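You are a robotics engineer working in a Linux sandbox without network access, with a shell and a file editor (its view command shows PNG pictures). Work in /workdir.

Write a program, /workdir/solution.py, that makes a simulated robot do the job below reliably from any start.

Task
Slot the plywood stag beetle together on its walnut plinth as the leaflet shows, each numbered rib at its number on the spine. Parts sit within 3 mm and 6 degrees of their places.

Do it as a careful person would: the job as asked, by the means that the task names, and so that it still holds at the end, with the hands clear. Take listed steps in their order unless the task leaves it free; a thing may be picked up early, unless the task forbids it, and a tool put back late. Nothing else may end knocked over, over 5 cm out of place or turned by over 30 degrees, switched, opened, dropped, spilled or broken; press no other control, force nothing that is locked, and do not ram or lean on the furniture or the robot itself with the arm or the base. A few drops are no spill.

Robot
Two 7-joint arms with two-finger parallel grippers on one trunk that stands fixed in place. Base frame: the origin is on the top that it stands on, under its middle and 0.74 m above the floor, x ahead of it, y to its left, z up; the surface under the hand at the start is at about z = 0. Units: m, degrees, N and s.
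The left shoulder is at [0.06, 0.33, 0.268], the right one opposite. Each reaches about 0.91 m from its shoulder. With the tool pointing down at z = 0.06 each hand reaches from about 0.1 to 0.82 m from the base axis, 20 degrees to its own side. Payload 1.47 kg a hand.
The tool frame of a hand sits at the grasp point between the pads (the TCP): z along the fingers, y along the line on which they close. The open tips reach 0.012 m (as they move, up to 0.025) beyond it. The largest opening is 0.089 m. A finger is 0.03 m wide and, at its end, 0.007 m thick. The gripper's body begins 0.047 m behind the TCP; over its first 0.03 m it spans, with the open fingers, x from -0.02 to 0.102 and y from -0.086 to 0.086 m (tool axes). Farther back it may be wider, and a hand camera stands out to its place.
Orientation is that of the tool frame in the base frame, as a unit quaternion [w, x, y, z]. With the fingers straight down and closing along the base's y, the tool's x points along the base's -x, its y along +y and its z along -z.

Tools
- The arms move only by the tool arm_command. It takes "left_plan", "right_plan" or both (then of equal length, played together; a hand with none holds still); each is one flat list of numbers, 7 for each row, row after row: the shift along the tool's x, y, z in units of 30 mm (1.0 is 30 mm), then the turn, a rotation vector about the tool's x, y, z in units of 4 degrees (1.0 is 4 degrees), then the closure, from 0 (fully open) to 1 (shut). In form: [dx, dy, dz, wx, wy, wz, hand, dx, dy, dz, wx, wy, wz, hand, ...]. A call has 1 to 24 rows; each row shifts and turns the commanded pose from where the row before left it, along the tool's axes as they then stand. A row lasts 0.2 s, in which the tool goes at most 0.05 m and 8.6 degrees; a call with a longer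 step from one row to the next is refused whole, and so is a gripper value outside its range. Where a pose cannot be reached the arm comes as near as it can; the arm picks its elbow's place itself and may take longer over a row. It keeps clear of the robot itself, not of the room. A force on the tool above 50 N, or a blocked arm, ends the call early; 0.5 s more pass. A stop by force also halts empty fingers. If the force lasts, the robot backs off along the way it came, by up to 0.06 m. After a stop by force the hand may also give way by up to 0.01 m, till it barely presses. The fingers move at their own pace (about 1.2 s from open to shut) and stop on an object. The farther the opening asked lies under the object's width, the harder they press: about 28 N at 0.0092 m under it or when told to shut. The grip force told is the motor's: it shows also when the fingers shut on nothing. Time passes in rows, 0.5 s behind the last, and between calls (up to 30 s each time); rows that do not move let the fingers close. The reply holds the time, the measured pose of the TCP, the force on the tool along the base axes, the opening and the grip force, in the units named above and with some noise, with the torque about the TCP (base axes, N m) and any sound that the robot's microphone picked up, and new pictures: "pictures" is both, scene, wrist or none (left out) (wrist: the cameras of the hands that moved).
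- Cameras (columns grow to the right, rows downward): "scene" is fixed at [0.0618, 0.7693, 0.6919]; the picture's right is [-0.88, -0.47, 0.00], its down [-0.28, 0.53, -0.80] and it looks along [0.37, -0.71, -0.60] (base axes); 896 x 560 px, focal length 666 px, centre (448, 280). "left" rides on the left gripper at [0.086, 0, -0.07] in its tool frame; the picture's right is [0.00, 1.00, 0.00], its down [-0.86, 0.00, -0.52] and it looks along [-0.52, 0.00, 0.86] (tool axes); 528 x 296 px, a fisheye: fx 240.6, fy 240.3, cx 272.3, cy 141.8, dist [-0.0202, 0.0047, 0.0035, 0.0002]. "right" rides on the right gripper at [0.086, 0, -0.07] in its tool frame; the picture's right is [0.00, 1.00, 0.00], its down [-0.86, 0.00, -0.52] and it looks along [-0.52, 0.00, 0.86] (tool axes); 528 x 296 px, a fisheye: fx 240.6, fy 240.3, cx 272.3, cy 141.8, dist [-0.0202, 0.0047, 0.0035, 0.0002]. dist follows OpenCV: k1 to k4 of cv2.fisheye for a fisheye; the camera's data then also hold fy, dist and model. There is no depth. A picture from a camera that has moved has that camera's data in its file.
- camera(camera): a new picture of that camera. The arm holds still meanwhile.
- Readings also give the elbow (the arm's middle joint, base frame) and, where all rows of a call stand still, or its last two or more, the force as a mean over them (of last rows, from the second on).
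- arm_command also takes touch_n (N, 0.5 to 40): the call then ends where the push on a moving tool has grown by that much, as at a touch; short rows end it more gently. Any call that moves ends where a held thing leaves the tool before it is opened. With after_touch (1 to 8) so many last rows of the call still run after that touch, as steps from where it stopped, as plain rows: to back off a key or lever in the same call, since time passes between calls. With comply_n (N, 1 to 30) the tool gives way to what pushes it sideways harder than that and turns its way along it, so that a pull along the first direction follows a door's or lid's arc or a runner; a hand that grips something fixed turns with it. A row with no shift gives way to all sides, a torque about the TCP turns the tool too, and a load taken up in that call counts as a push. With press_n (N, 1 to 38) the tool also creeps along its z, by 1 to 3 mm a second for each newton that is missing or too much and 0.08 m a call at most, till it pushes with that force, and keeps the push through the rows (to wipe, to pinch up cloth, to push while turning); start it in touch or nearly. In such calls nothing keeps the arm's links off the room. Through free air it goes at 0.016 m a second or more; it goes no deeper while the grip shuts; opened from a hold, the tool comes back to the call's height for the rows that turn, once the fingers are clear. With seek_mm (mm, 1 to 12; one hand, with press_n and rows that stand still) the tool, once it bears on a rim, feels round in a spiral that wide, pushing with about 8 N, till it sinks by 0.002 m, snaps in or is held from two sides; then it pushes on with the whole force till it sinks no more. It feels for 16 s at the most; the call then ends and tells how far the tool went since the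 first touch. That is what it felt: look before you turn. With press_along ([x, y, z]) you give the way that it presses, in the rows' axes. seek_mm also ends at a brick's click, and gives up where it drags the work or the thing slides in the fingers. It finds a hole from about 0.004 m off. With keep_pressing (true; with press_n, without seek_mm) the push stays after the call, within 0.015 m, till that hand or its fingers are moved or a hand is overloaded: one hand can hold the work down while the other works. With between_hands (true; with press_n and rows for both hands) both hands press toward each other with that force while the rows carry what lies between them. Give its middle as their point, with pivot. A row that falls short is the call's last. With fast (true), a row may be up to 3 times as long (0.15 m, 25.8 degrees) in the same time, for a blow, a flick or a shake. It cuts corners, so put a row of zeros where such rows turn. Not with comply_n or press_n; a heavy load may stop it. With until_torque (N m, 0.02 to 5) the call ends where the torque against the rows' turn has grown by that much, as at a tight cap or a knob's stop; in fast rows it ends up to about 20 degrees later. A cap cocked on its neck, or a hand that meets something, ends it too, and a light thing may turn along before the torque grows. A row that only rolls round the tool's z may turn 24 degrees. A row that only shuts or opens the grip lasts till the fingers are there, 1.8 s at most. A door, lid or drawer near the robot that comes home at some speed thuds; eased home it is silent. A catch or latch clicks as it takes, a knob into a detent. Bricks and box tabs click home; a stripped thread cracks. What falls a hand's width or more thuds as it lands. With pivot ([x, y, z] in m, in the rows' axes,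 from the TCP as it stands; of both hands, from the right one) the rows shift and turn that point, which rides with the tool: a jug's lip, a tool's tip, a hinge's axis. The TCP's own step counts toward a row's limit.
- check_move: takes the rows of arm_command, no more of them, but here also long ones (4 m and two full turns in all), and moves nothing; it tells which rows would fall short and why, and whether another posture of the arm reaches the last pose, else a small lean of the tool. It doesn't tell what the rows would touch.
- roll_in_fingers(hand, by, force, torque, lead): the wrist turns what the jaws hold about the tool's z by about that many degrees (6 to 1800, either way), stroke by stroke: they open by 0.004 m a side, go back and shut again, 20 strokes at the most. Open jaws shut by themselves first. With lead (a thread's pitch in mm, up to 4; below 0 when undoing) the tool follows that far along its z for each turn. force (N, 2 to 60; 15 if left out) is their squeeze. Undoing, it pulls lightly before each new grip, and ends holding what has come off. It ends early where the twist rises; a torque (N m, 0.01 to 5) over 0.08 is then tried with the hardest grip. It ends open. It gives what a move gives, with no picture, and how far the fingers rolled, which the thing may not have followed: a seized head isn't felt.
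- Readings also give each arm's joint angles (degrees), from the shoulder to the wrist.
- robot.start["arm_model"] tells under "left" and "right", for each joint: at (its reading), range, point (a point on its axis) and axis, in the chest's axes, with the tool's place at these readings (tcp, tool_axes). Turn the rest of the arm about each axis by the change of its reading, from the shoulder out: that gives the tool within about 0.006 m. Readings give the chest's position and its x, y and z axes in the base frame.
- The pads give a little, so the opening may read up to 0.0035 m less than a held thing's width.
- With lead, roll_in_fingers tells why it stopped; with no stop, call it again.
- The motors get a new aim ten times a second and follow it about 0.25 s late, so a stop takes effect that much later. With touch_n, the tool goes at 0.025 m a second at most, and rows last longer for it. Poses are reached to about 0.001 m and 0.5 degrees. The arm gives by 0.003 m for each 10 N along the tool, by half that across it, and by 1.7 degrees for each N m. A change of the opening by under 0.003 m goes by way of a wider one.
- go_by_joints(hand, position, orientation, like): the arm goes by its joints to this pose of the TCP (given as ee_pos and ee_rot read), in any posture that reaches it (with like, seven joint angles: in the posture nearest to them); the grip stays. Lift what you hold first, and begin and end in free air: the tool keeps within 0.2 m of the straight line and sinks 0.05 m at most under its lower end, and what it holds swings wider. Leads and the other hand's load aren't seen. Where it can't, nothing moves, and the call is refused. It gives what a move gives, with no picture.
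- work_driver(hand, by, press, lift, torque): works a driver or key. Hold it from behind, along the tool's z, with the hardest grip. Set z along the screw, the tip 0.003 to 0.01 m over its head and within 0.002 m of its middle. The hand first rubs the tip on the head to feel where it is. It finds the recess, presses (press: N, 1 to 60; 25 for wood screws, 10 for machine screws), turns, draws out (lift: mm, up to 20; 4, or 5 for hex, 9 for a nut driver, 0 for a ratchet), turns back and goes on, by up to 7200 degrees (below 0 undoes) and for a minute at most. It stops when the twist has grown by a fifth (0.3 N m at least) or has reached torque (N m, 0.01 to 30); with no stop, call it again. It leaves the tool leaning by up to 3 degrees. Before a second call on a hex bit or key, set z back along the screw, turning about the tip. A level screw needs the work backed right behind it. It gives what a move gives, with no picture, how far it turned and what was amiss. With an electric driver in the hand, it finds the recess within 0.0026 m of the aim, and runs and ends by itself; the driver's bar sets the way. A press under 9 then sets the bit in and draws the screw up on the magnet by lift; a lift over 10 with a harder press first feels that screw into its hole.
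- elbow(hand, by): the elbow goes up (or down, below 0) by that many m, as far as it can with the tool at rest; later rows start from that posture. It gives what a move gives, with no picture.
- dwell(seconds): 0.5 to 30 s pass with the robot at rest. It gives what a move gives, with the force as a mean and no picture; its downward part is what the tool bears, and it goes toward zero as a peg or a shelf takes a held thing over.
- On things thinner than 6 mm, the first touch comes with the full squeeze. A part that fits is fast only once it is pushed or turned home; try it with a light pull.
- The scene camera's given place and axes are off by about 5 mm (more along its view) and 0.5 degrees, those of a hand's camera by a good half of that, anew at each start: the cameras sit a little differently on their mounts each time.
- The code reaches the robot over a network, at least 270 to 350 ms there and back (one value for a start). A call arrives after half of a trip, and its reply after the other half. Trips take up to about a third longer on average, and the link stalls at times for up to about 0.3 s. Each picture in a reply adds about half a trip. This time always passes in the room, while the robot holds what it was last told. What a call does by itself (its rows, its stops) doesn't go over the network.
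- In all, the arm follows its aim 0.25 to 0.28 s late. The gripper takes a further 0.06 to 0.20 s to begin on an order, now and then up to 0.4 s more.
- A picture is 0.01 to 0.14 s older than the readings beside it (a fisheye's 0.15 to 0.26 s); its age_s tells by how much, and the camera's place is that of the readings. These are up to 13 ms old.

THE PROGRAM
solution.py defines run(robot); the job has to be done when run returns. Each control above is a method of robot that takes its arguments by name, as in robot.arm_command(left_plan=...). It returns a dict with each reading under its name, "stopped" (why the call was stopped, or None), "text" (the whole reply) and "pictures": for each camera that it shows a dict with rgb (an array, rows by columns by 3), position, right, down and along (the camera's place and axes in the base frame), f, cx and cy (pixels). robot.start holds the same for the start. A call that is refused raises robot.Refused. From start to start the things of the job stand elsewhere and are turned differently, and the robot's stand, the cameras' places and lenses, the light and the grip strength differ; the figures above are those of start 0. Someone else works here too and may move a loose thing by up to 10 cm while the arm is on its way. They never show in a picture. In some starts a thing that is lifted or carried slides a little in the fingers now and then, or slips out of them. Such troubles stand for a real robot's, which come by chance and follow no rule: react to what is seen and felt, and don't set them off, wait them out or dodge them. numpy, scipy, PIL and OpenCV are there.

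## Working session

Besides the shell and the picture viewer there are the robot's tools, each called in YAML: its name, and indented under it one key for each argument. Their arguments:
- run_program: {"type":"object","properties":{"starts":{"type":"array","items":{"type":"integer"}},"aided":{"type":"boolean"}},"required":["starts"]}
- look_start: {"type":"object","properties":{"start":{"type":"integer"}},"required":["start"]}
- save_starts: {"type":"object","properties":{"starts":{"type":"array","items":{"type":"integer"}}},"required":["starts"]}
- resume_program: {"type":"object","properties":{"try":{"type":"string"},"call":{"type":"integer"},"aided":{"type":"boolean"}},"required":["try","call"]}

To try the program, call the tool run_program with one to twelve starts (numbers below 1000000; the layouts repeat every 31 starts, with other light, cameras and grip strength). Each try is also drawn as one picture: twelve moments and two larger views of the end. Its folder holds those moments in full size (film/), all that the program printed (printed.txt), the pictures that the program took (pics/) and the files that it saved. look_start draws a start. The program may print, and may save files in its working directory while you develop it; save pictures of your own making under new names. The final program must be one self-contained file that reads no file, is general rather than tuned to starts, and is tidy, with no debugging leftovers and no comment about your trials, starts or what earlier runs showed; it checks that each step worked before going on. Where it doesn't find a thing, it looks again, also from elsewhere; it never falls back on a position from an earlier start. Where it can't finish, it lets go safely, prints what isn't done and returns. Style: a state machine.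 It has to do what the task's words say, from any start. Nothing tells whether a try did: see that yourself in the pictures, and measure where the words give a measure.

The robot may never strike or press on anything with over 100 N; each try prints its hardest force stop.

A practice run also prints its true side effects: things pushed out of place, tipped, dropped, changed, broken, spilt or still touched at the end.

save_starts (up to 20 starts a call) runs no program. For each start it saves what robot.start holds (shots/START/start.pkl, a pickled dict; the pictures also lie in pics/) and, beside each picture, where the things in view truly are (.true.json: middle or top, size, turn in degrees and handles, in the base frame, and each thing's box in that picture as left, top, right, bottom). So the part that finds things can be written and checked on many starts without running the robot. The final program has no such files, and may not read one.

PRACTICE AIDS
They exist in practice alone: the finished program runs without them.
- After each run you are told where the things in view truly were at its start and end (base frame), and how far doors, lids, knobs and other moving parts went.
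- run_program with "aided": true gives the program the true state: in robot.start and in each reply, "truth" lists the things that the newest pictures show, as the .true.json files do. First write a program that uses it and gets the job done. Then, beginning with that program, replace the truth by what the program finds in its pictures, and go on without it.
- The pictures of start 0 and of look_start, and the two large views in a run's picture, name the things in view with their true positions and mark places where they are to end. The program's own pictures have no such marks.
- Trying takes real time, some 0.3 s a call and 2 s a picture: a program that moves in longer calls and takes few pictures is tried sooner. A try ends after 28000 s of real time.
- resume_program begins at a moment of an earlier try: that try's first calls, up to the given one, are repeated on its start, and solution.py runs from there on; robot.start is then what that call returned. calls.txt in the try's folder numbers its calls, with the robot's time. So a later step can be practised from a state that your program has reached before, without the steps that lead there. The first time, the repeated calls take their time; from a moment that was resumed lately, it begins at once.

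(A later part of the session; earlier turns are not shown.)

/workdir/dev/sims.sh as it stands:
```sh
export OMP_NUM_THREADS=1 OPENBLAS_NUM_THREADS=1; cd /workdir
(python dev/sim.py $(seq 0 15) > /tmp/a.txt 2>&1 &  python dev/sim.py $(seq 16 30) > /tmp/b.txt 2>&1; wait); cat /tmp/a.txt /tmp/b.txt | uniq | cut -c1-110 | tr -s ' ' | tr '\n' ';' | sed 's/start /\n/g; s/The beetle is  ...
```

```bash
cd /workdir && cat src/a_head.py src/j_job.py src/i_plan.py
```

```text
"""Slots the plywood stag beetle together on its plinth, in the leaflet's order.

Every thing is found by fitting its known shape to the hand cameras' pictures. Each part is picked,
checked in the fingers, pressed home under force control and looked at again before the next one.
Lengths are millimetres, angles degrees, poses 4x4 matrices in the base frame.
"""
import itertools
import math
from collections import Counter, namedtuple
from contextlib import contextmanager, suppress
from functools import lru_cache, partial

import cv2
import numpy as np
from scipy.spatial.transform import Rotation


# ---------------------------------------------------------------- poses

def shift(x=0.0, y=0.0, z=0.0):
    pose = np.eye(4)
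    pose[:3, 3] = x, y, z
    return pose


def turn(x=0.0, y=0.0, z=0.0):
    """The pose of a rotation vector."""
    pose = np.eye(4)
    pose[:3, :3] = cv2.Rodrigues(np.radians([x, y, z]))[0]
    return pose


def inverse(pose):
    return np.linalg.inv(pose)


def apply(pose, points):
    return np.asarray(points, float) @ pose[:3, :3].T + pose[:3, 3]


def rotation_vector(pose):
    return Rotation.from_matrix(pose[:3, :3]).as_rotvec(degrees=True)


def separation(a, b):
    """Distance and angle between two poses."""
    between = inverse(a) @ b
    return np.linalg.norm(between[:3, 3]), np.linalg.norm(rotation_vector(between))


def heading(pose):
    return math.degrees(math.atan2(pose[1, 0], pose[0, 0]))


def unit(vectors):
    return vectors / (np.linalg.norm(vectors, axis=-1, keepdims=True) + 1e-12)


def sin(angle):
    return math.sin(math.radians(angle))


def cos(angle):
    return math.cos(math.radians(angle))


def wrap(angle):
    return (angle + 180) % 360 - 180


DOWN = turn(y=180)
FEET = (60, 330), (60, -330)   # where the arms stand




# ---------------------------------------------------------------- the job

PATIENCE = 9   # troubles put up with on the way from one seated part to the next


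class Job:
    """The state machine: each state does one step, checks it, and returns the next state.

    survey > choose > approach > grip > carry > (hand_over > carry) > align > insert > (draw_plinth) > release >
    verify > choose ... > review > finish. A Trouble leads through recover to survey, choose or carry, or at
    last to give_up.
    """

    def __init__(self, robot):
        self.kit = Kit()
        self.arms = left, right = Arm(robot, self.kit, "left"), Arm(robot, self.kit, "right")
        left.other, right.other = right, left
        self.scout, self.planner = Scout(self.kit, self.arms), Planner(self.kit, self.arms)
        self.early = []   # parts to be set aside before the model shuts them in
        self.part = self.stance = self.grasp = None
        self.surveyed, self.troubles = False, Counter()

    def run(self):
        state = self.survey
        while state:
            try:
                state = state()
            except Trouble as trouble:
                state = self.recover(trouble)

    @property
    def stage(self):
        return len(self.kit.todo())

    @property
    def holding(self):
        return self.part is not None and self.part.held

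    def resume(self):
        return self.carry if self.holding else self.choose

    def recover(self, trouble):
        print("Trouble:", trouble)
        if isinstance(trouble, Lost) and trouble.thing in self.kit.parts:
            trouble.thing.lose()
        elif self.stance and not isinstance(trouble, Lost):
            self.planner.failures += [self.stance] * (3 if isinstance(trouble, NoWay) else 1)
        self.surveyed &= not isinstance(trouble, Surprise)
        self.stance = None
        self.troubles[self.stage] += 1
        if self.troubles[self.stage] > PATIENCE:
            return self.give_up
        return self.resume if self.surveyed else self.survey

    # ---- fetching a part

    def survey(self):
        self.scout.survey()
        self.surveyed = True
        self.early = [part for count, part in enumerate(self.kit.todo())
                      if count and not part.held and self.planner.shut_in(part, count)]
        return self.resume

    def choose(self):
        if not self.kit.todo():
            return self.review
        due = self.kit.todo()[0]
        for self.part in (*self.early, due, *self.kit.around(due)):
            self.stance = self.planner.take(self.part, self.kit.earlier(self.part))
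            can_wait = self.part in self.early and self.part is not due and self.stance.cost > 2.5 * DETOUR
            if self.stance and (not can_wait or self.planner.shut_in(self.part, 1)):
                return self.approach
        raise Lost(due, "is out of reach") if due.parent is None else Surprise(f"the {due.name} is out of reach")

    def approach(self):
        part, stance = self.part, self.stance
        part.attach(part.parent, stance.pose)
        stance.arm.set_gap(stance.gap)
        stance.arm.hover(stance)
        views = [stance.arm.picture()]
        self.scout.confirm(views, part.root)
        if part.parent and self.scout.fit(views, part, IN_SLOT, (3, 2)).denies(part, 0.35):
            raise Lost(part)
        return self.grip if max(separation(part.pose, stance.pose)) < 5 else self.choose

    def grip(self):
        arm = self.stance.arm
        goal = self.part.goal
        half_in = self.part.parent is goal.base and separation(self.part.local, goal.place)[0] < goal.snug + 3
        self.part.leave_trail()
        self.close_on_part(self.stance)
        if half_in:
            self.stance = self.stance._replace(seat=goal)
            return self.insert
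        arm.move((shift(z=14) @ arm.aim, 4), (self.stance.back @ arm.aim, 15))
        return self.carry

    def close_on_part(self, stance):
        arm, part, grasp = stance.arm, self.part, stance.grasp
        tool = part.pose @ grasp.tool
        legs = [(shift(*share * stance.back[:3, 3]) @ tool, pace) for share, pace in ((0.7, 10), (0.15, 5), (0, 2.5))]
        arrived = arm.move(*legs, touch_n=4)
        if arrived:
            arm.set_gap(0)
        if not arrived or not -3.5 < arm.gap - grasp.width < 2.5:
            missing = arm.gap < 2.5 and not part.held
            arm.set_gap(stance.gap)
            arm.move((stance.back @ tool, 8))
            if missing:
                part.haunts = [seat for seat in part.haunts if seat.base is not part.parent]
                raise Lost(part, "was not between the fingers")
            raise Trouble(f"the {part.name} was not gripped")
        along, _, deep = (inverse(arm.pose) @ tool)[:3, 3]
        part.parent, part.local, self.grasp = arm, shift(along, 0, deep) @ inverse(grasp.tool), grasp

    # ---- putting it in

    def carry(self):
        self.stance = self.planner.give(self.part, self.grasp, self.kit.earlier(self.part))
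        if not self.stance:
            raise Trouble(f"the {self.part.name} cannot be put anywhere")
        if self.stance.taker:
            return self.hand_over
        self.stance.arm.hover(self.stance)
        return self.align

    def has_slid(self, views):
        """Finds the part in the fingers. Tells whether the grasp has changed so much that a new plan is due."""
        self.scout.find_in_fingers(views, self.part, 0.1 if self.troubles[self.stage] else 0.35)
        tool = inverse(self.part.local)
        slid = max(separation(tool, self.grasp.tool)) > 3.5
        if slid:
            self.grasp = self.grasp._replace(tool=tool)
        return slid

    def hand_over(self):
        giver, taker = self.stance, self.stance.taker
        giver.arm.go(giver.tool, giver.joints)
        if self.has_slid(self.scout.watch(giver, self.part) + [giver.arm.picture()]):
            return self.carry
        taker.arm.set_gap(taker.gap)
        taker.arm.hover(taker, priority=False)
        self.close_on_part(taker)
        giver.arm.set_gap(giver.gap)
        giver.arm.move((giver.back @ giver.arm.aim, 6))
        return self.carry

    def align(self):
        stance, base = self.stance, self.stance.seat.base
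        views = self.scout.watch(stance, self.part) + [stance.arm.picture()]
        self.scout.confirm(views, base.root)
        if base.parent:
            self.scout.fit(views, base, IN_MODEL, (3, 2))
        return self.carry if self.has_slid(views) else self.insert

    def insert(self):
        part, arm, seat = self.part, self.stance.arm, self.stance.seat
        twins = (seat.pose @ symmetry for symmetry in part.turns)
        tool = min(twins, key=lambda twin: separation(twin, self.stance.pose)[1]) @ inverse(part.local)
        part.haunts = [seat, *part.haunts[:1]]
        over = shift(z=min(seat.stroke + 3, (arm.aim - tool)[2, 3])) @ tool
        if not (arm.move((over, 3), touch_n=3) and arm.lower(tool, seat)):
            arm.move((shift(z=seat.stroke + 15) @ arm.aim, 4))
            raise Trouble(f"the {part.name} does not go in")
        return self.draw_plinth if seat is self.kit.arches[1].goal else self.release

    def draw_plinth(self):
        """Where the robot's own body bars a later goal, draws the plinth away a little by its middle arch."""
        arm, way = self.stance.arm, self.planner.plinth_shift()
        if way.any():
            start = arm.aim
            arm.other.make_way(arm.balls(arm.joints))
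            arm.move((shift(*way) @ start, 2), touch_n=20)
            self.kit.plinth.local = shift(*(arm.pose - start)[:2, 3]) @ self.kit.plinth.local
        return self.release

    def release(self):
        arm = self.stance.arm
        self.part.sit(self.stance.seat)
        arm.let_go(self.stance.gap)
        if self.part in self.early:
            self.early.remove(self.part)
        return self.verify

    def verify(self):
        views = [arm.picture() for arm in self.arms]
        self.scout.confirm(views, self.part.root)
        if not self.scout.sits_well(views, self.part):
            raise Lost(self.part, "does not sit well")
        return self.choose

    # ---- ending

    def review(self):
        views = self.scout.circle_plinth(70)
        self.scout.confirm(views, self.kit.plinth)
        for part in self.kit.parts:
            if part is not self.kit.neck:   # the head hides it, and holds it down
                part.done = self.scout.sits_well(views, part)
        return self.finish

    def give_up(self):
        """Sets down what a hand still holds, on a free spot if the hand can get to one."""
        with suppress(Trouble):
            if self.holding:
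                arm, stance = self.part.parent, self.planner.to_table(self.part, self.grasp)
                with suppress(NoWay):
                    if stance:
                        arm.hover(stance)
                arm.move((shift(z=-arm.aim[2, 3]) @ arm.aim, 3), touch_n=2)
                self.part.attach(None, self.part.pose)
                arm.let_go(opening(self.grasp, 10))
        return self.finish

    def finish(self):
        for arm in self.arms:
            with suppress(Trouble):
                arm.go(arm.parking(45, 300))
        left = ", ".join(part.name for part in self.kit.todo())
        print(f"Not done: {left}" if left else "The beetle is complete.")


def run(robot):
    Job(robot).run()
# ---------------------------------------------------------------- choosing hands and grasps

LIFTS = (60, 0), (38, 4)   # how far over a part the hand pauses to look at it, and the cost of that
DETOUR = 15   # the cost of a change of grasp


class Stance(namedtuple("Stance", "cost arm grasp pose gap joints back seat taker", defaults=[None] * 8)):
    """An arm at a part that has this pose: the hand's opening, the posture, and the shift by which it draws back.

    When the arm gives the part up there, a seat takes it or the other arm in the taker's stance.
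    """

    @property
    def tool(self):
        return self.pose @ self.grasp.tool

    def plus(self, cost):
        return self._replace(cost=self.cost + cost)

    def __bool__(self):
        return bool(self.cost < np.inf)

    def __lt__(self, other):
        return self.cost < other.cost


NO_STANCE = Stance(np.inf)


def both_ways(grasps):
    """Each grasp with the camera on either side, the best first; better where the camera overlooks the part."""
    tools = [(grasp, grasp.tool @ turn(z=flip)) for grasp in grasps for flip in (0, 180)]
    return sorted((grasp._replace(tool=tool, cost=grasp.cost + 0.7 * (tool[0, 3] * tool[0, 0] > 10))
                   for grasp, tool in tools), key=lambda grasp: grasp.cost)


def opening(grasp, spare):
    return min(grasp.width + spare, 88)


def fit_together(giving, taking):
    """Whether two hands can have these grasps at once, and come and go along their fingers."""
    if giving.tool[:3, 2] @ taking.tool[:3, 2] > 0.55:
        return False
    points = apply(giving.tool, hand_points(opening(giving, 10)))
    points = np.vstack([points + distance * way for distance in (0, 15, 30)
                        for way in (taking.tool[:3, 2], -giving.tool[:3, 2])])
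    return hand_distance(taking.tool, opening(taking, 10), points) > 2.5


def meeting_poses(arm, giving, taking):
    """Poses of a part in the air, at which each of the two hands comes from about its own side."""
    backs = -giving.tool[:3, 2], -taking.tool[:3, 2]
    up = unit(backs[0] + backs[1]) if backs[0] @ backs[1] > -0.9999 else giving.tool[:3, 0]
    left = unit(backs[0] - backs[1]) * arm.side
    level = np.eye(4)
    level[:3, :3] = np.cross(left, up), left, up
    return [shift(340, 0, 260) @ turn(z=yaw) @ turn(x=roll) @ turn(y=pitch) @ level
            for yaw in (0, 30, -30) for roll in (0, 25, -25) for pitch in (0, -35)]


class Planner:
    """Finds stances. An "onward" function tells the best way for an arm to be rid of a part in a grasp."""

    def __init__(self, kit, arms):
        self.kit, self.arms = kit, arms
        self.failures = []   # stances that did not work

    def doubt(self, arm, tool):
        return sum(6 for failed in self.failures if failed.arm is arm and max(separation(failed.tool, tool)) < 8)

    def tightness(self, part, tool, gap):
        """The cost of the hand's nearness to other things. A part that is held already may make do with less room."""
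        clearance = hand_clearance(tool, gap, self.kit.resting(part))
        return 4 / max(clearance, 0.3) if clearance > (-1.5 if part.held else 0.5) else np.inf

    def stance(self, arm, part, grasp, pose, spares, lift):
        """The best way for an arm to have this grasp on a part at this pose, or at one that looks the same.

        spares are the amounts by which the hand may be opened wider there, the most welcome first.
        """
        best = NO_STANCE
        for twin in (pose @ symmetry for symmetry in part.turns):
            tool, cost, gap = twin @ grasp.tool, np.inf, 0
            for rank, wider in enumerate(opening(grasp, spare) for spare in spares):
                if tool[2, 2] < 0.1 and rank + 0.6 < min(cost, best.cost):
                    cost, gap = min((cost, gap), (rank + self.tightness(part, tool, wider) + self.doubt(arm, tool), wider))
            if cost < best.cost:
                back = shift(*lift * way_out(tool))
                joints, awkward = arm.posture(tool, back)
                best = min(best, Stance(cost + awkward, arm, grasp, twin, gap, joints, back))
        return best

    def pick(self, part, pose, onward):
        """The best stance in which to take a part from this pose, the cost of going on included."""
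        best = NO_STANCE
        for (lift, cost), grasp, arm in itertools.product(LIFTS, both_ways(part.grasps), self.arms):
            if cost + grasp.cost + 2 < best.cost:
                stance = self.stance(arm, part, grasp, pose, (14, 10, 6), lift).plus(cost + grasp.cost)
                if stance < best:
                    best = min(best, stance.plus(onward(arm, part, grasp).cost))
        return best

    def to_seat(self, seats, arm, part, grasp):
        """Into the best of these seats, each given with the cost of getting from there to the goal."""
        best = NO_STANCE
        for cost, seat in seats:
            if cost < best.cost and way_out(seat.pose @ grasp.tool)[2] > 0.9:
                stance = self.stance(arm, part, grasp, seat.pose, (7, 5), seat.stroke + 15)
                best = min(best, stance.plus(cost)._replace(seat=seat))
        return best

    def to_other_hand(self, takings, arm, part, giving):
        """To the other arm, in the best of its grasps, each given with the cost of going on from it."""
        best = NO_STANCE
        for (cost, taking), symmetry in itertools.product(takings[arm.other], part.turns):
            twin = taking._replace(tool=symmetry @ taking.tool)
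            if cost + 5 < best.cost and fit_together(giving, twin):
                for pose in meeting_poses(arm, giving, twin):
                    giver, taker = self.in_the_air(arm, giving, pose), self.in_the_air(arm.other, twin, pose)
                    if giver and taker:
                        best = min(best, giver.plus(taker.cost + cost)._replace(taker=taker))
        return best

    def in_the_air(self, arm, grasp, pose):
        tool = pose @ grasp.tool
        back = shift(*-90 * tool[:3, 2])
        joints, awkward = arm.posture(tool, back)
        return Stance(awkward + self.doubt(arm, tool), arm, grasp, pose, opening(grasp, 10), joints, back)

    def stands(self, part, earlier):
        """The vacant stands, each with the cost of getting from it to the goal once the earlier parts are in."""
        vacant, onward = [seat for seat in part.stands if self.kit.vacant(part, seat)], partial(self.to_seat, [(0, part.goal)])
        with self.kit.imagining(earlier):
            costs = [DETOUR + self.pick(part, seat.pose, onward).cost for seat in vacant]
        return sorted(zip(costs, vacant), key=lambda stand: stand[0])

    def onwards(self, part, earlier):
        """Ever more roundabout onward functions. With earlier parts still to be placed, none leads to the goal."""
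        seats = [] if earlier else [(0, part.goal)]
        yield partial(self.to_seat, seats)
        seats = seats + self.stands(part, earlier)
        yield partial(self.to_seat, seats)
        takings = {arm: sorted(((DETOUR + grasp.cost + self.to_seat(seats, arm, part, grasp).cost, grasp)
                                for grasp in both_ways(part.grasps)), key=lambda taking: taking[0])
                   for arm in self.arms}
        yield partial(self.to_other_hand, takings)
        if part.root is part:
            yield partial(self.to_seat, [(3 * DETOUR, bed) for bed in part.beds if self.kit.vacant(part, bed)])

    def first_good(self, part, earlier, plan):
        """The best of what plan makes of the onward functions, trying no more of them than is worth while."""
        best = NO_STANCE
        for number, onward in enumerate(self.onwards(part, earlier), 1):
            best = min(best, plan(onward))
            if best.cost < 8 + number * DETOUR:
                break
        return best

    def take(self, part, earlier):
        return self.first_good(part, earlier, partial(self.pick, part, part.pose))

    def give(self, part, grasp, earlier):
        return self.first_good(part, earlier, lambda onward: onward(part.parent, part, grasp))

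    def shut_in(self, part, count):
        """Whether a part could hardly be moved any more once so many of the earlier parts are in their places."""
        earlier = self.kit.earlier(part)
        with self.kit.imagining(earlier[:count]):
            stance = self.take(part, earlier[count:])
            return not stance or hand_clearance(stance.tool, stance.gap, earlier[:count]) < 1.5

    def to_table(self, part, grasp):
        """Onto a free spot of the table."""
        plinth = self.kit.plinth
        spots = [shift(x, y) for x in (250, 350, 450) for y in range(-500, 501, 100)]
        seats = [(0, Seat(plinth, inverse(plinth.pose) @ spot, 20)) for spot in spots if self.kit.room_for(part, spot)]
        return self.to_seat(seats, part.parent, part, grasp)

    def within_reach(self, part):
        """Whether a hand can get at a part's goal when its turn comes."""
        with self.kit.imagining(self.kit.earlier(part)):
            return any(self.to_seat([(0, part.goal)], arm, part, grasp)
                       for grasp in both_ways(part.grasps) for arm in self.arms)

    def plinth_shift(self):
        """A small shift of the plinth along itself, if some goal is within reach only that way."""
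        plinth, before = self.kit.plinth, self.kit.plinth.local
        ways = [distance * before[:2, 0] for distance in (0, 43, -43)]
        for way in ways:
            plinth.local = shift(*way) @ before
            fine = all(map(self.within_reach, self.kit.todo()[1:]))
            plinth.local = before
            if fine and (not way.any() or self.kit.room_for(plinth, shift(*way) @ before)):
                return way
        return ways[0]
```

```bash
cd /workdir && (nohup sh dev/sims.sh > /tmp/sims_out.txt 2>&1 &) ; cat src/g_arm.py
```

```text
# ---------------------------------------------------------------- the arms

ARMS_APART = 30
# to be tried in turn: the height to which the hand rises, the number of tucked postures on its way, their tightness
ROUTES = ([(height, 0, 0) for height in (0, 150, 190, 240, 290)]
          + [(height, count, tight) for height in (190, 290, 0) for count in (1, 2) for tight in (0, 1)])
GIVE = 0.15   # mm by which a hand yields sideways to a newton


class Trouble(Exception):
    """A step did not work out."""


class NoWay(Trouble):
    """An arm cannot get where it is wanted."""


class Surprise(Trouble):
    """The table is not as it was believed to be."""


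class Lost(Surprise):
    """A thing is not where it was believed to be."""

    def __init__(self, thing, how="is not where it was"):
        super().__init__(f"the {thing.name} {how}")
        self.thing = thing


def viewpoint(target, distance, azimuth, elevation):
    """The tool pose from which the camera sees the target along this direction, clear of the fingers."""
    camera = turn(z=azimuth) @ turn(y=elevation - 67) @ DOWN @ CAMERA_MOUNT
    camera[:3, 3] = apply(shift(*target) @ turn(z=azimuth) @ turn(y=elevation), (-distance, 0, 0))
    return camera @ inverse(CAMERA_MOUNT)


def tucked(joints, tight):
    """A posture like this one, with the hand upright and high, in the middle of the reach or nearer."""
    shoulder, elbow, bend = (-40, 135, 85) if tight else (-15, 125, 70)
    wrist = (math.copysign(165, joints[4]), -bend) if abs(joints[4]) > 115 else (0, bend)
    return np.array([np.clip(joints[0] + joints[2], -100, 100), shoulder, 0, elbow, *wrist, joints[6]])


def direct(swing):
    """Whether the TCP keeps near enough to the straight line for the robot to take this very swing."""
    track = swing[:, -1, :3]
    stray = np.linalg.norm(track - np.linspace(track[0], track[-1], len(track)), axis=1).max()
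    return stray < 170 and track[:, 2].min() > min(track[0, 2], track[-1, 2]) - 40


class Camera:
    """Where a hand camera sits on its hand."""

    def __init__(self, arm):
        self.parent, self.local, self.middle = arm, CAMERA_MOUNT, np.zeros(3)


class Arm:
    known = True

    def __init__(self, robot, kit, name):
        self.robot, self.kit, self.name = robot, kit, name
        self.side = 1 if name == "left" else -1
        self.linkage, self.camera, self.other = Linkage(self.side), Camera(self), None
        self.read(robot.start)
        self.aim, self.closure, self.stopped = self.pose, 0.0, None

    def read(self, reply):
        w, *xyz = reply[self.name + "_ee_rot"]
        self.pose = shift(*1000 * np.array(reply[self.name + "_ee_pos"]))
        self.pose[:3, :3] = Rotation.from_quat([*xyz, w]).as_matrix()
        self.joints = np.array(reply[self.name + "_joint angles"])
        self.gap = 1000 * reply[self.name + "_grip_width"]
        self.force = np.array(reply.get(self.name + "_mean force") or reply[self.name + "_force"])

    def call(self, control, **arguments):
        reply = getattr(self.robot, control)(**arguments)
        self.read(reply)
        self.other.read(reply)
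        self.stopped = reply["stopped"]
        if self.stopped:
            self.aim = self.pose
        for arm in (self, self.other):
            if self.kit.on(arm) and arm.gap < 2.5:
                self.aim = self.pose
                raise Lost(self.kit.on(arm)[0], "has left the fingers")
        return reply

    # ---- moves by rows

    def follow(self, poses, **options):
        """One row to each pose. Returns the last reply."""
        for first in range(0, len(poses), 24):
            plan = []
            for pose in poses[first:first + 24]:
                step = inverse(self.aim) @ pose
                plan += [*step[:3, 3] / 30, *rotation_vector(step) / 4, self.closure]
                self.aim = pose
            reply = self.call("arm_command", **{self.name + "_plan": [float(v) for v in plan]}, **options)
            if self.stopped or separation(self.aim, self.pose)[0] > 8:
                self.aim = self.pose
                break
        return reply

    def move(self, *legs, **options):
        """Straight legs, each (pose, mm a row). Returns whether the hand got to their end."""
        poses = [self.aim]
        for target, pace in legs:
            start = poses[-1]
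            distance, angle = separation(start, target)
            rows = max(1, math.ceil(distance / pace), math.ceil(angle / 7))
            way, twist = target[:3, 3] - start[:3, 3], rotation_vector(inverse(start) @ target)
            poses += [shift(*way * k / rows) @ start @ turn(*twist * k / rows) for k in range(1, rows + 1)]
        self.follow(poses[1:], **options)
        return not self.stopped and separation(poses[-1], self.pose)[0] < 8

    def set_gap(self, gap):
        closure = float(np.interp(gap, (0, 5.9, 18.1, 44.1, 61.9, 88.9), (1, 0.93, 0.8, 0.5, 0.3, 0)))
        if closure != self.closure:
            self.closure = closure
            self.follow([self.aim])

    def let_go(self, gap):
        self.set_gap(gap)
        self.move((shift(z=24) @ self.aim, 6), (shift(z=50) @ self.aim, 15))

    def lower(self, target, seat):
        """Feels its way down to a pose, trying harder and a little aside wherever the held part is held up.

        A part that has got into the snug end of its seat is never drawn back, for that would lift the model.
        Returns whether it has got that far.
        """
        centre, depth, stuck = np.zeros(2), min(seat.stroke, (self.pose - target)[2, 3]), 0
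        while stuck < 18:
            snug = depth < seat.snug
            spread = (0.12 if snug else 0.25) * math.sqrt(max(stuck - 1, 0))
            twisted = target @ turn(*spread * sin(100 * stuck) * target[2, :3])
            tried = shift(*centre + spread * about_z(137.5 * stuck)[:2, 0]) @ twisted
            if stuck:
                self.move((shift(z=(self.pose - target)[2, 3] if snug else depth + 2.5) @ tried, 1.5))
            self.move((shift(z=-0.7) @ tried, min(3.5, seat.force) / 3), touch_n=min(3.5 + stuck, seat.force))
            *offset, height = (self.pose - target)[:3, 3]
            if height < min(1.1 + 0.3 * stuck, 2.4):
                return True
            stuck += 1
            if height < depth - 1.5:
                centre, depth, stuck = offset + GIVE * self.force[:2], height, 0
        return depth < seat.snug

    def picture(self):
        picture = self.follow([self.aim], pictures="wrist")["pictures"][self.name]
        axes = np.array([picture["right"], picture["down"], picture["along"]]).T
        self.pose = self.pose.copy()
        self.pose[:3, :3] = Rotation.from_matrix(axes @ CAMERA_MOUNT[:3, :3].T).as_matrix()
        return View(self, picture, [(arm.pose, arm.gap) for arm in (self, self.other)])

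    # ---- free moves

    def balls(self, joints):
        """Balls that cover the arm and what it holds; the last one marks the TCP."""
        hand = HAND_BALLS + [(0, side * (self.gap / 2 + out), z, radius)
                             for side in (1, -1) for out, z, radius in ((4, 8, 19), (20, -38, 28))]
        for part in self.kit.on(self):
            hand += [(*point, 4) for point in apply(part.local, part.points[::12])]
        return self.linkage.balls(joints, hand + [(0, 0, 0, 0)])

    def self_room(self, balls):
        """The least distance of forearm and hand from the robot's fixed parts and the wall."""
        outer = balls[BEYOND_ELBOW]
        return min((FARTHEST - outer[..., 0] - outer[..., 3]).min(), ball_gap(outer, self.linkage.fixtures))

    @staticmethod
    def room(balls, things):
        """The least distance of forearm and hand from the table and the things."""
        outer = balls[BEYOND_ELBOW]
        return (distance_to(things, outer[..., :3]) - outer[..., 3]).min()

    def posture(self, tool, retreat=np.eye(4)):
        """The posture for a pose that allows a shift from there, and how awkward it is (or None and infinity)."""
        for joints, cost in self.linkage.ranked(tool):
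            postures = self.linkage.track(tool, retreat @ tool, joints)
            if postures is not None:
                balls = self.linkage.balls(postures, HAND_BALLS)
                free = min(self.self_room(balls), self.room(balls, self.kit.scenery()))
                if free > 3:
                    return joints, cost + max(25 - free, 0) / 8
        return None, np.inf

    def swing(self, start, end):
        """The balls swept between two postures, and the stops on the way.

        These keep the TCP near straight lines and lead a laden hand around the straight wrist.
        """
        postures = np.linspace(start, end, 3 + int(np.abs(start - end).max() / 3))
        swept, middle = self.balls(postures), (start + end) / 2
        bends = np.linalg.norm(wrist_bend(postures), axis=1)
        if self.kit.on(self) and bends.min() < min(24, bends[0], bends[-1]):
            middle = postures[bends.argmin()]
            middle[4:6] += (50 - bends.min()) * unit(wrist_bend(middle[None])[0])
        elif direct(swept):
            return swept, [end]
        swings, stops = zip(self.swing(start, middle), self.swing(middle, end))
        return np.vstack(swings), sum(stops, [])

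    def brushes(self, start, end):
        """Whether the hand or what it holds would close in on anything along a straight move."""
        things, gaps = self.kit.resting(), []
        for tool in np.linspace(start, end, 10):
            held = [distance_to(things, apply(tool @ part.local, part.points)).min() for part in self.kit.on(self)]
            gaps.append([hand_clearance(tool, self.gap, things), *held])
        return (np.min(gaps, axis=0) < np.minimum(gaps[0], 5) - 1).any()

    def climb(self, pose, joints, height):
        """A pose lifted toward a height, slanting away from the robot if need be, and the postures on the way."""
        rise, things = max(height - pose[2, 3], 0), self.kit.resting()
        for slant, veer in ((0, 0), *itertools.product((0.5, 1), (0, 50, -50))):
            top = shift(*slant * rise * about_z(veer)[:2, :2] @ outward(pose), rise) @ pose
            postures = self.linkage.track(pose, top, joints)
            if postures is not None and not (slant and self.brushes(pose, top)):
                balls = self.balls(postures)
                if (self.self_room(balls) > min(self.self_room(balls[:1]) - 2, 5)
                        and self.room(balls, things) > min(self.room(balls[:1], things) - 5, 8)):
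                    return top, postures
        return self.climb(pose, joints, height - 30)

    def routes(self, target, joints):
        """Clear ways: up to a pose, swings through postures, down from a pose. With the balls swept."""
        for height, detours, tight in ROUTES:
            (start, up), (end, down) = self.climb(self.aim, self.joints, height), self.climb(target, joints, height)
            between = ([], [(up[-1] + down[-1]) / 2], [up[-1], down[-1]])[detours]
            postures = [up[-1], *(tucked(posture, tight) for posture in between), down[-1]]
            swings, stops = zip(*map(self.swing, postures, postures[1:]))
            swung = np.vstack(swings)
            if (self.room(swung, self.kit.resting()) > 8
                    and self.self_room(swung) > min(self.self_room(swung[[0, -1]]) - 2, -3)):
                yield (start, end), sum(stops, []), np.vstack([self.balls(up), swung, self.balls(down)])

    def gap_to(self, swept, joints=None):
        """The distance of this arm's moving links from the balls that the other arm sweeps."""
        return ball_gap(swept, self.balls(self.joints if joints is None else joints)[BEYOND_SHOULDER])

    def go(self, target, joints=None, priority=True):
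        """Takes the hand to a pose around all that is known.

        With priority the other arm gives way; where this one hems it in, this one draws back first.
        """
        joints = self.posture(target)[0] if joints is None else joints
        if joints is None:
            raise NoWay(f"the {self.name} arm cannot reach there")
        for _ in range(3):
            apart, wanted = min(ARMS_APART, self.other.gap_to(self.balls(self.joints)) - 5), []
            for ends, stops, swept in self.routes(target, joints):
                if self.other.gap_to(swept) > apart and self.travel(ends, stops, target):
                    return
                wanted.append(swept)
            if not (priority and wanted):
                break
            if not self.other.make_way(wanted[0]) and not self.make_way(self.other.balls(self.other.joints)):
                break
        raise NoWay(f"the {self.name} arm finds no clear way")

    def travel(self, ends, stops, target):
        """Follows a route. Returns False where the robot will not."""
        if separation(self.aim, ends[0])[0] > 1 and not self.move((ends[0], 30)):
            return False
        for pose, joints in zip([*map(self.linkage.tool, stops[:-1]), ends[1]], stops):
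            x, y, z, w = Rotation.from_matrix(pose[:3, :3]).as_quat().tolist()
            try:
                self.call("go_by_joints", hand=self.name, position=(pose[:3, 3] / 1000).tolist(),
                          orientation=[w, x, y, z], like=joints.tolist())
            except self.robot.Refused:
                return False
            if self.stopped:
                raise Surprise(f"the {self.name} arm was stopped: {self.stopped}")
            self.aim = pose
        if separation(self.aim, target)[0] < 1 or self.move((target, 8), touch_n=6):
            return True
        stopped = self.stopped
        self.move((ends[1], 15))
        if stopped:
            raise Surprise(f"the {self.name} hand met something")
        return False

    def hover(self, stance, priority=True):
        """Goes to where a stance is drawn back to."""
        pose = stance.back @ stance.tool
        self.go(pose, self.linkage.track(stance.tool, pose, stance.joints)[-1], priority)

    def parking(self, azimuth, radius):
        return shift(*self.linkage.shoulder[:2], 330) @ turn(z=azimuth * self.side) @ shift(radius) @ turn(x=180)

    def make_way(self, swept):
        """Parks the arm toward its own side, clear of what the other arm sweeps. Returns whether it could."""
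        parks = []
        for azimuth, radius in ((45, 280), (75, 280), (75, 380), (100, 400), (20, 400)):
            pose = self.parking(azimuth, radius)
            joints = next(self.linkage.ranked(pose))[0]
            parks.append((min(self.gap_to(swept, joints), 3 * ARMS_APART), pose, joints))
        try:
            self.go(*max(parks, key=lambda park: park[0])[1:], priority=False)
        except NoWay:
            return False
        return True

    def look(self, target, sights, keep_clear=None):
        """A picture of a point along the best feasible sight, each (cost, distance, azimuth, elevation).

        With keep_clear, the balls of the other arm at its work, that arm stays where it is.
        """
        options = []
        for cost, *sight in sorted(sights):
            if len(options) > 2 and cost > options[2][0]:
                break
            pose = viewpoint(target, *sight)
            joints, awkward = self.posture(pose)
            if joints is None or self.room(self.balls(joints), self.kit.resting()) < 15:
                continue
            if keep_clear is None or self.gap_to(keep_clear, joints) > ARMS_APART + 5:
                options.append((cost + awkward / 2 + np.abs(joints - self.joints).max() / 100, pose, joints))
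                options.sort(key=lambda option: option[0])
        for _, pose, joints in options[:6]:
            try:
                self.go(pose, joints, priority=keep_clear is None)
                return self.picture()
            except NoWay:
                continue
        raise NoWay(f"the {self.name} arm cannot look there")
```

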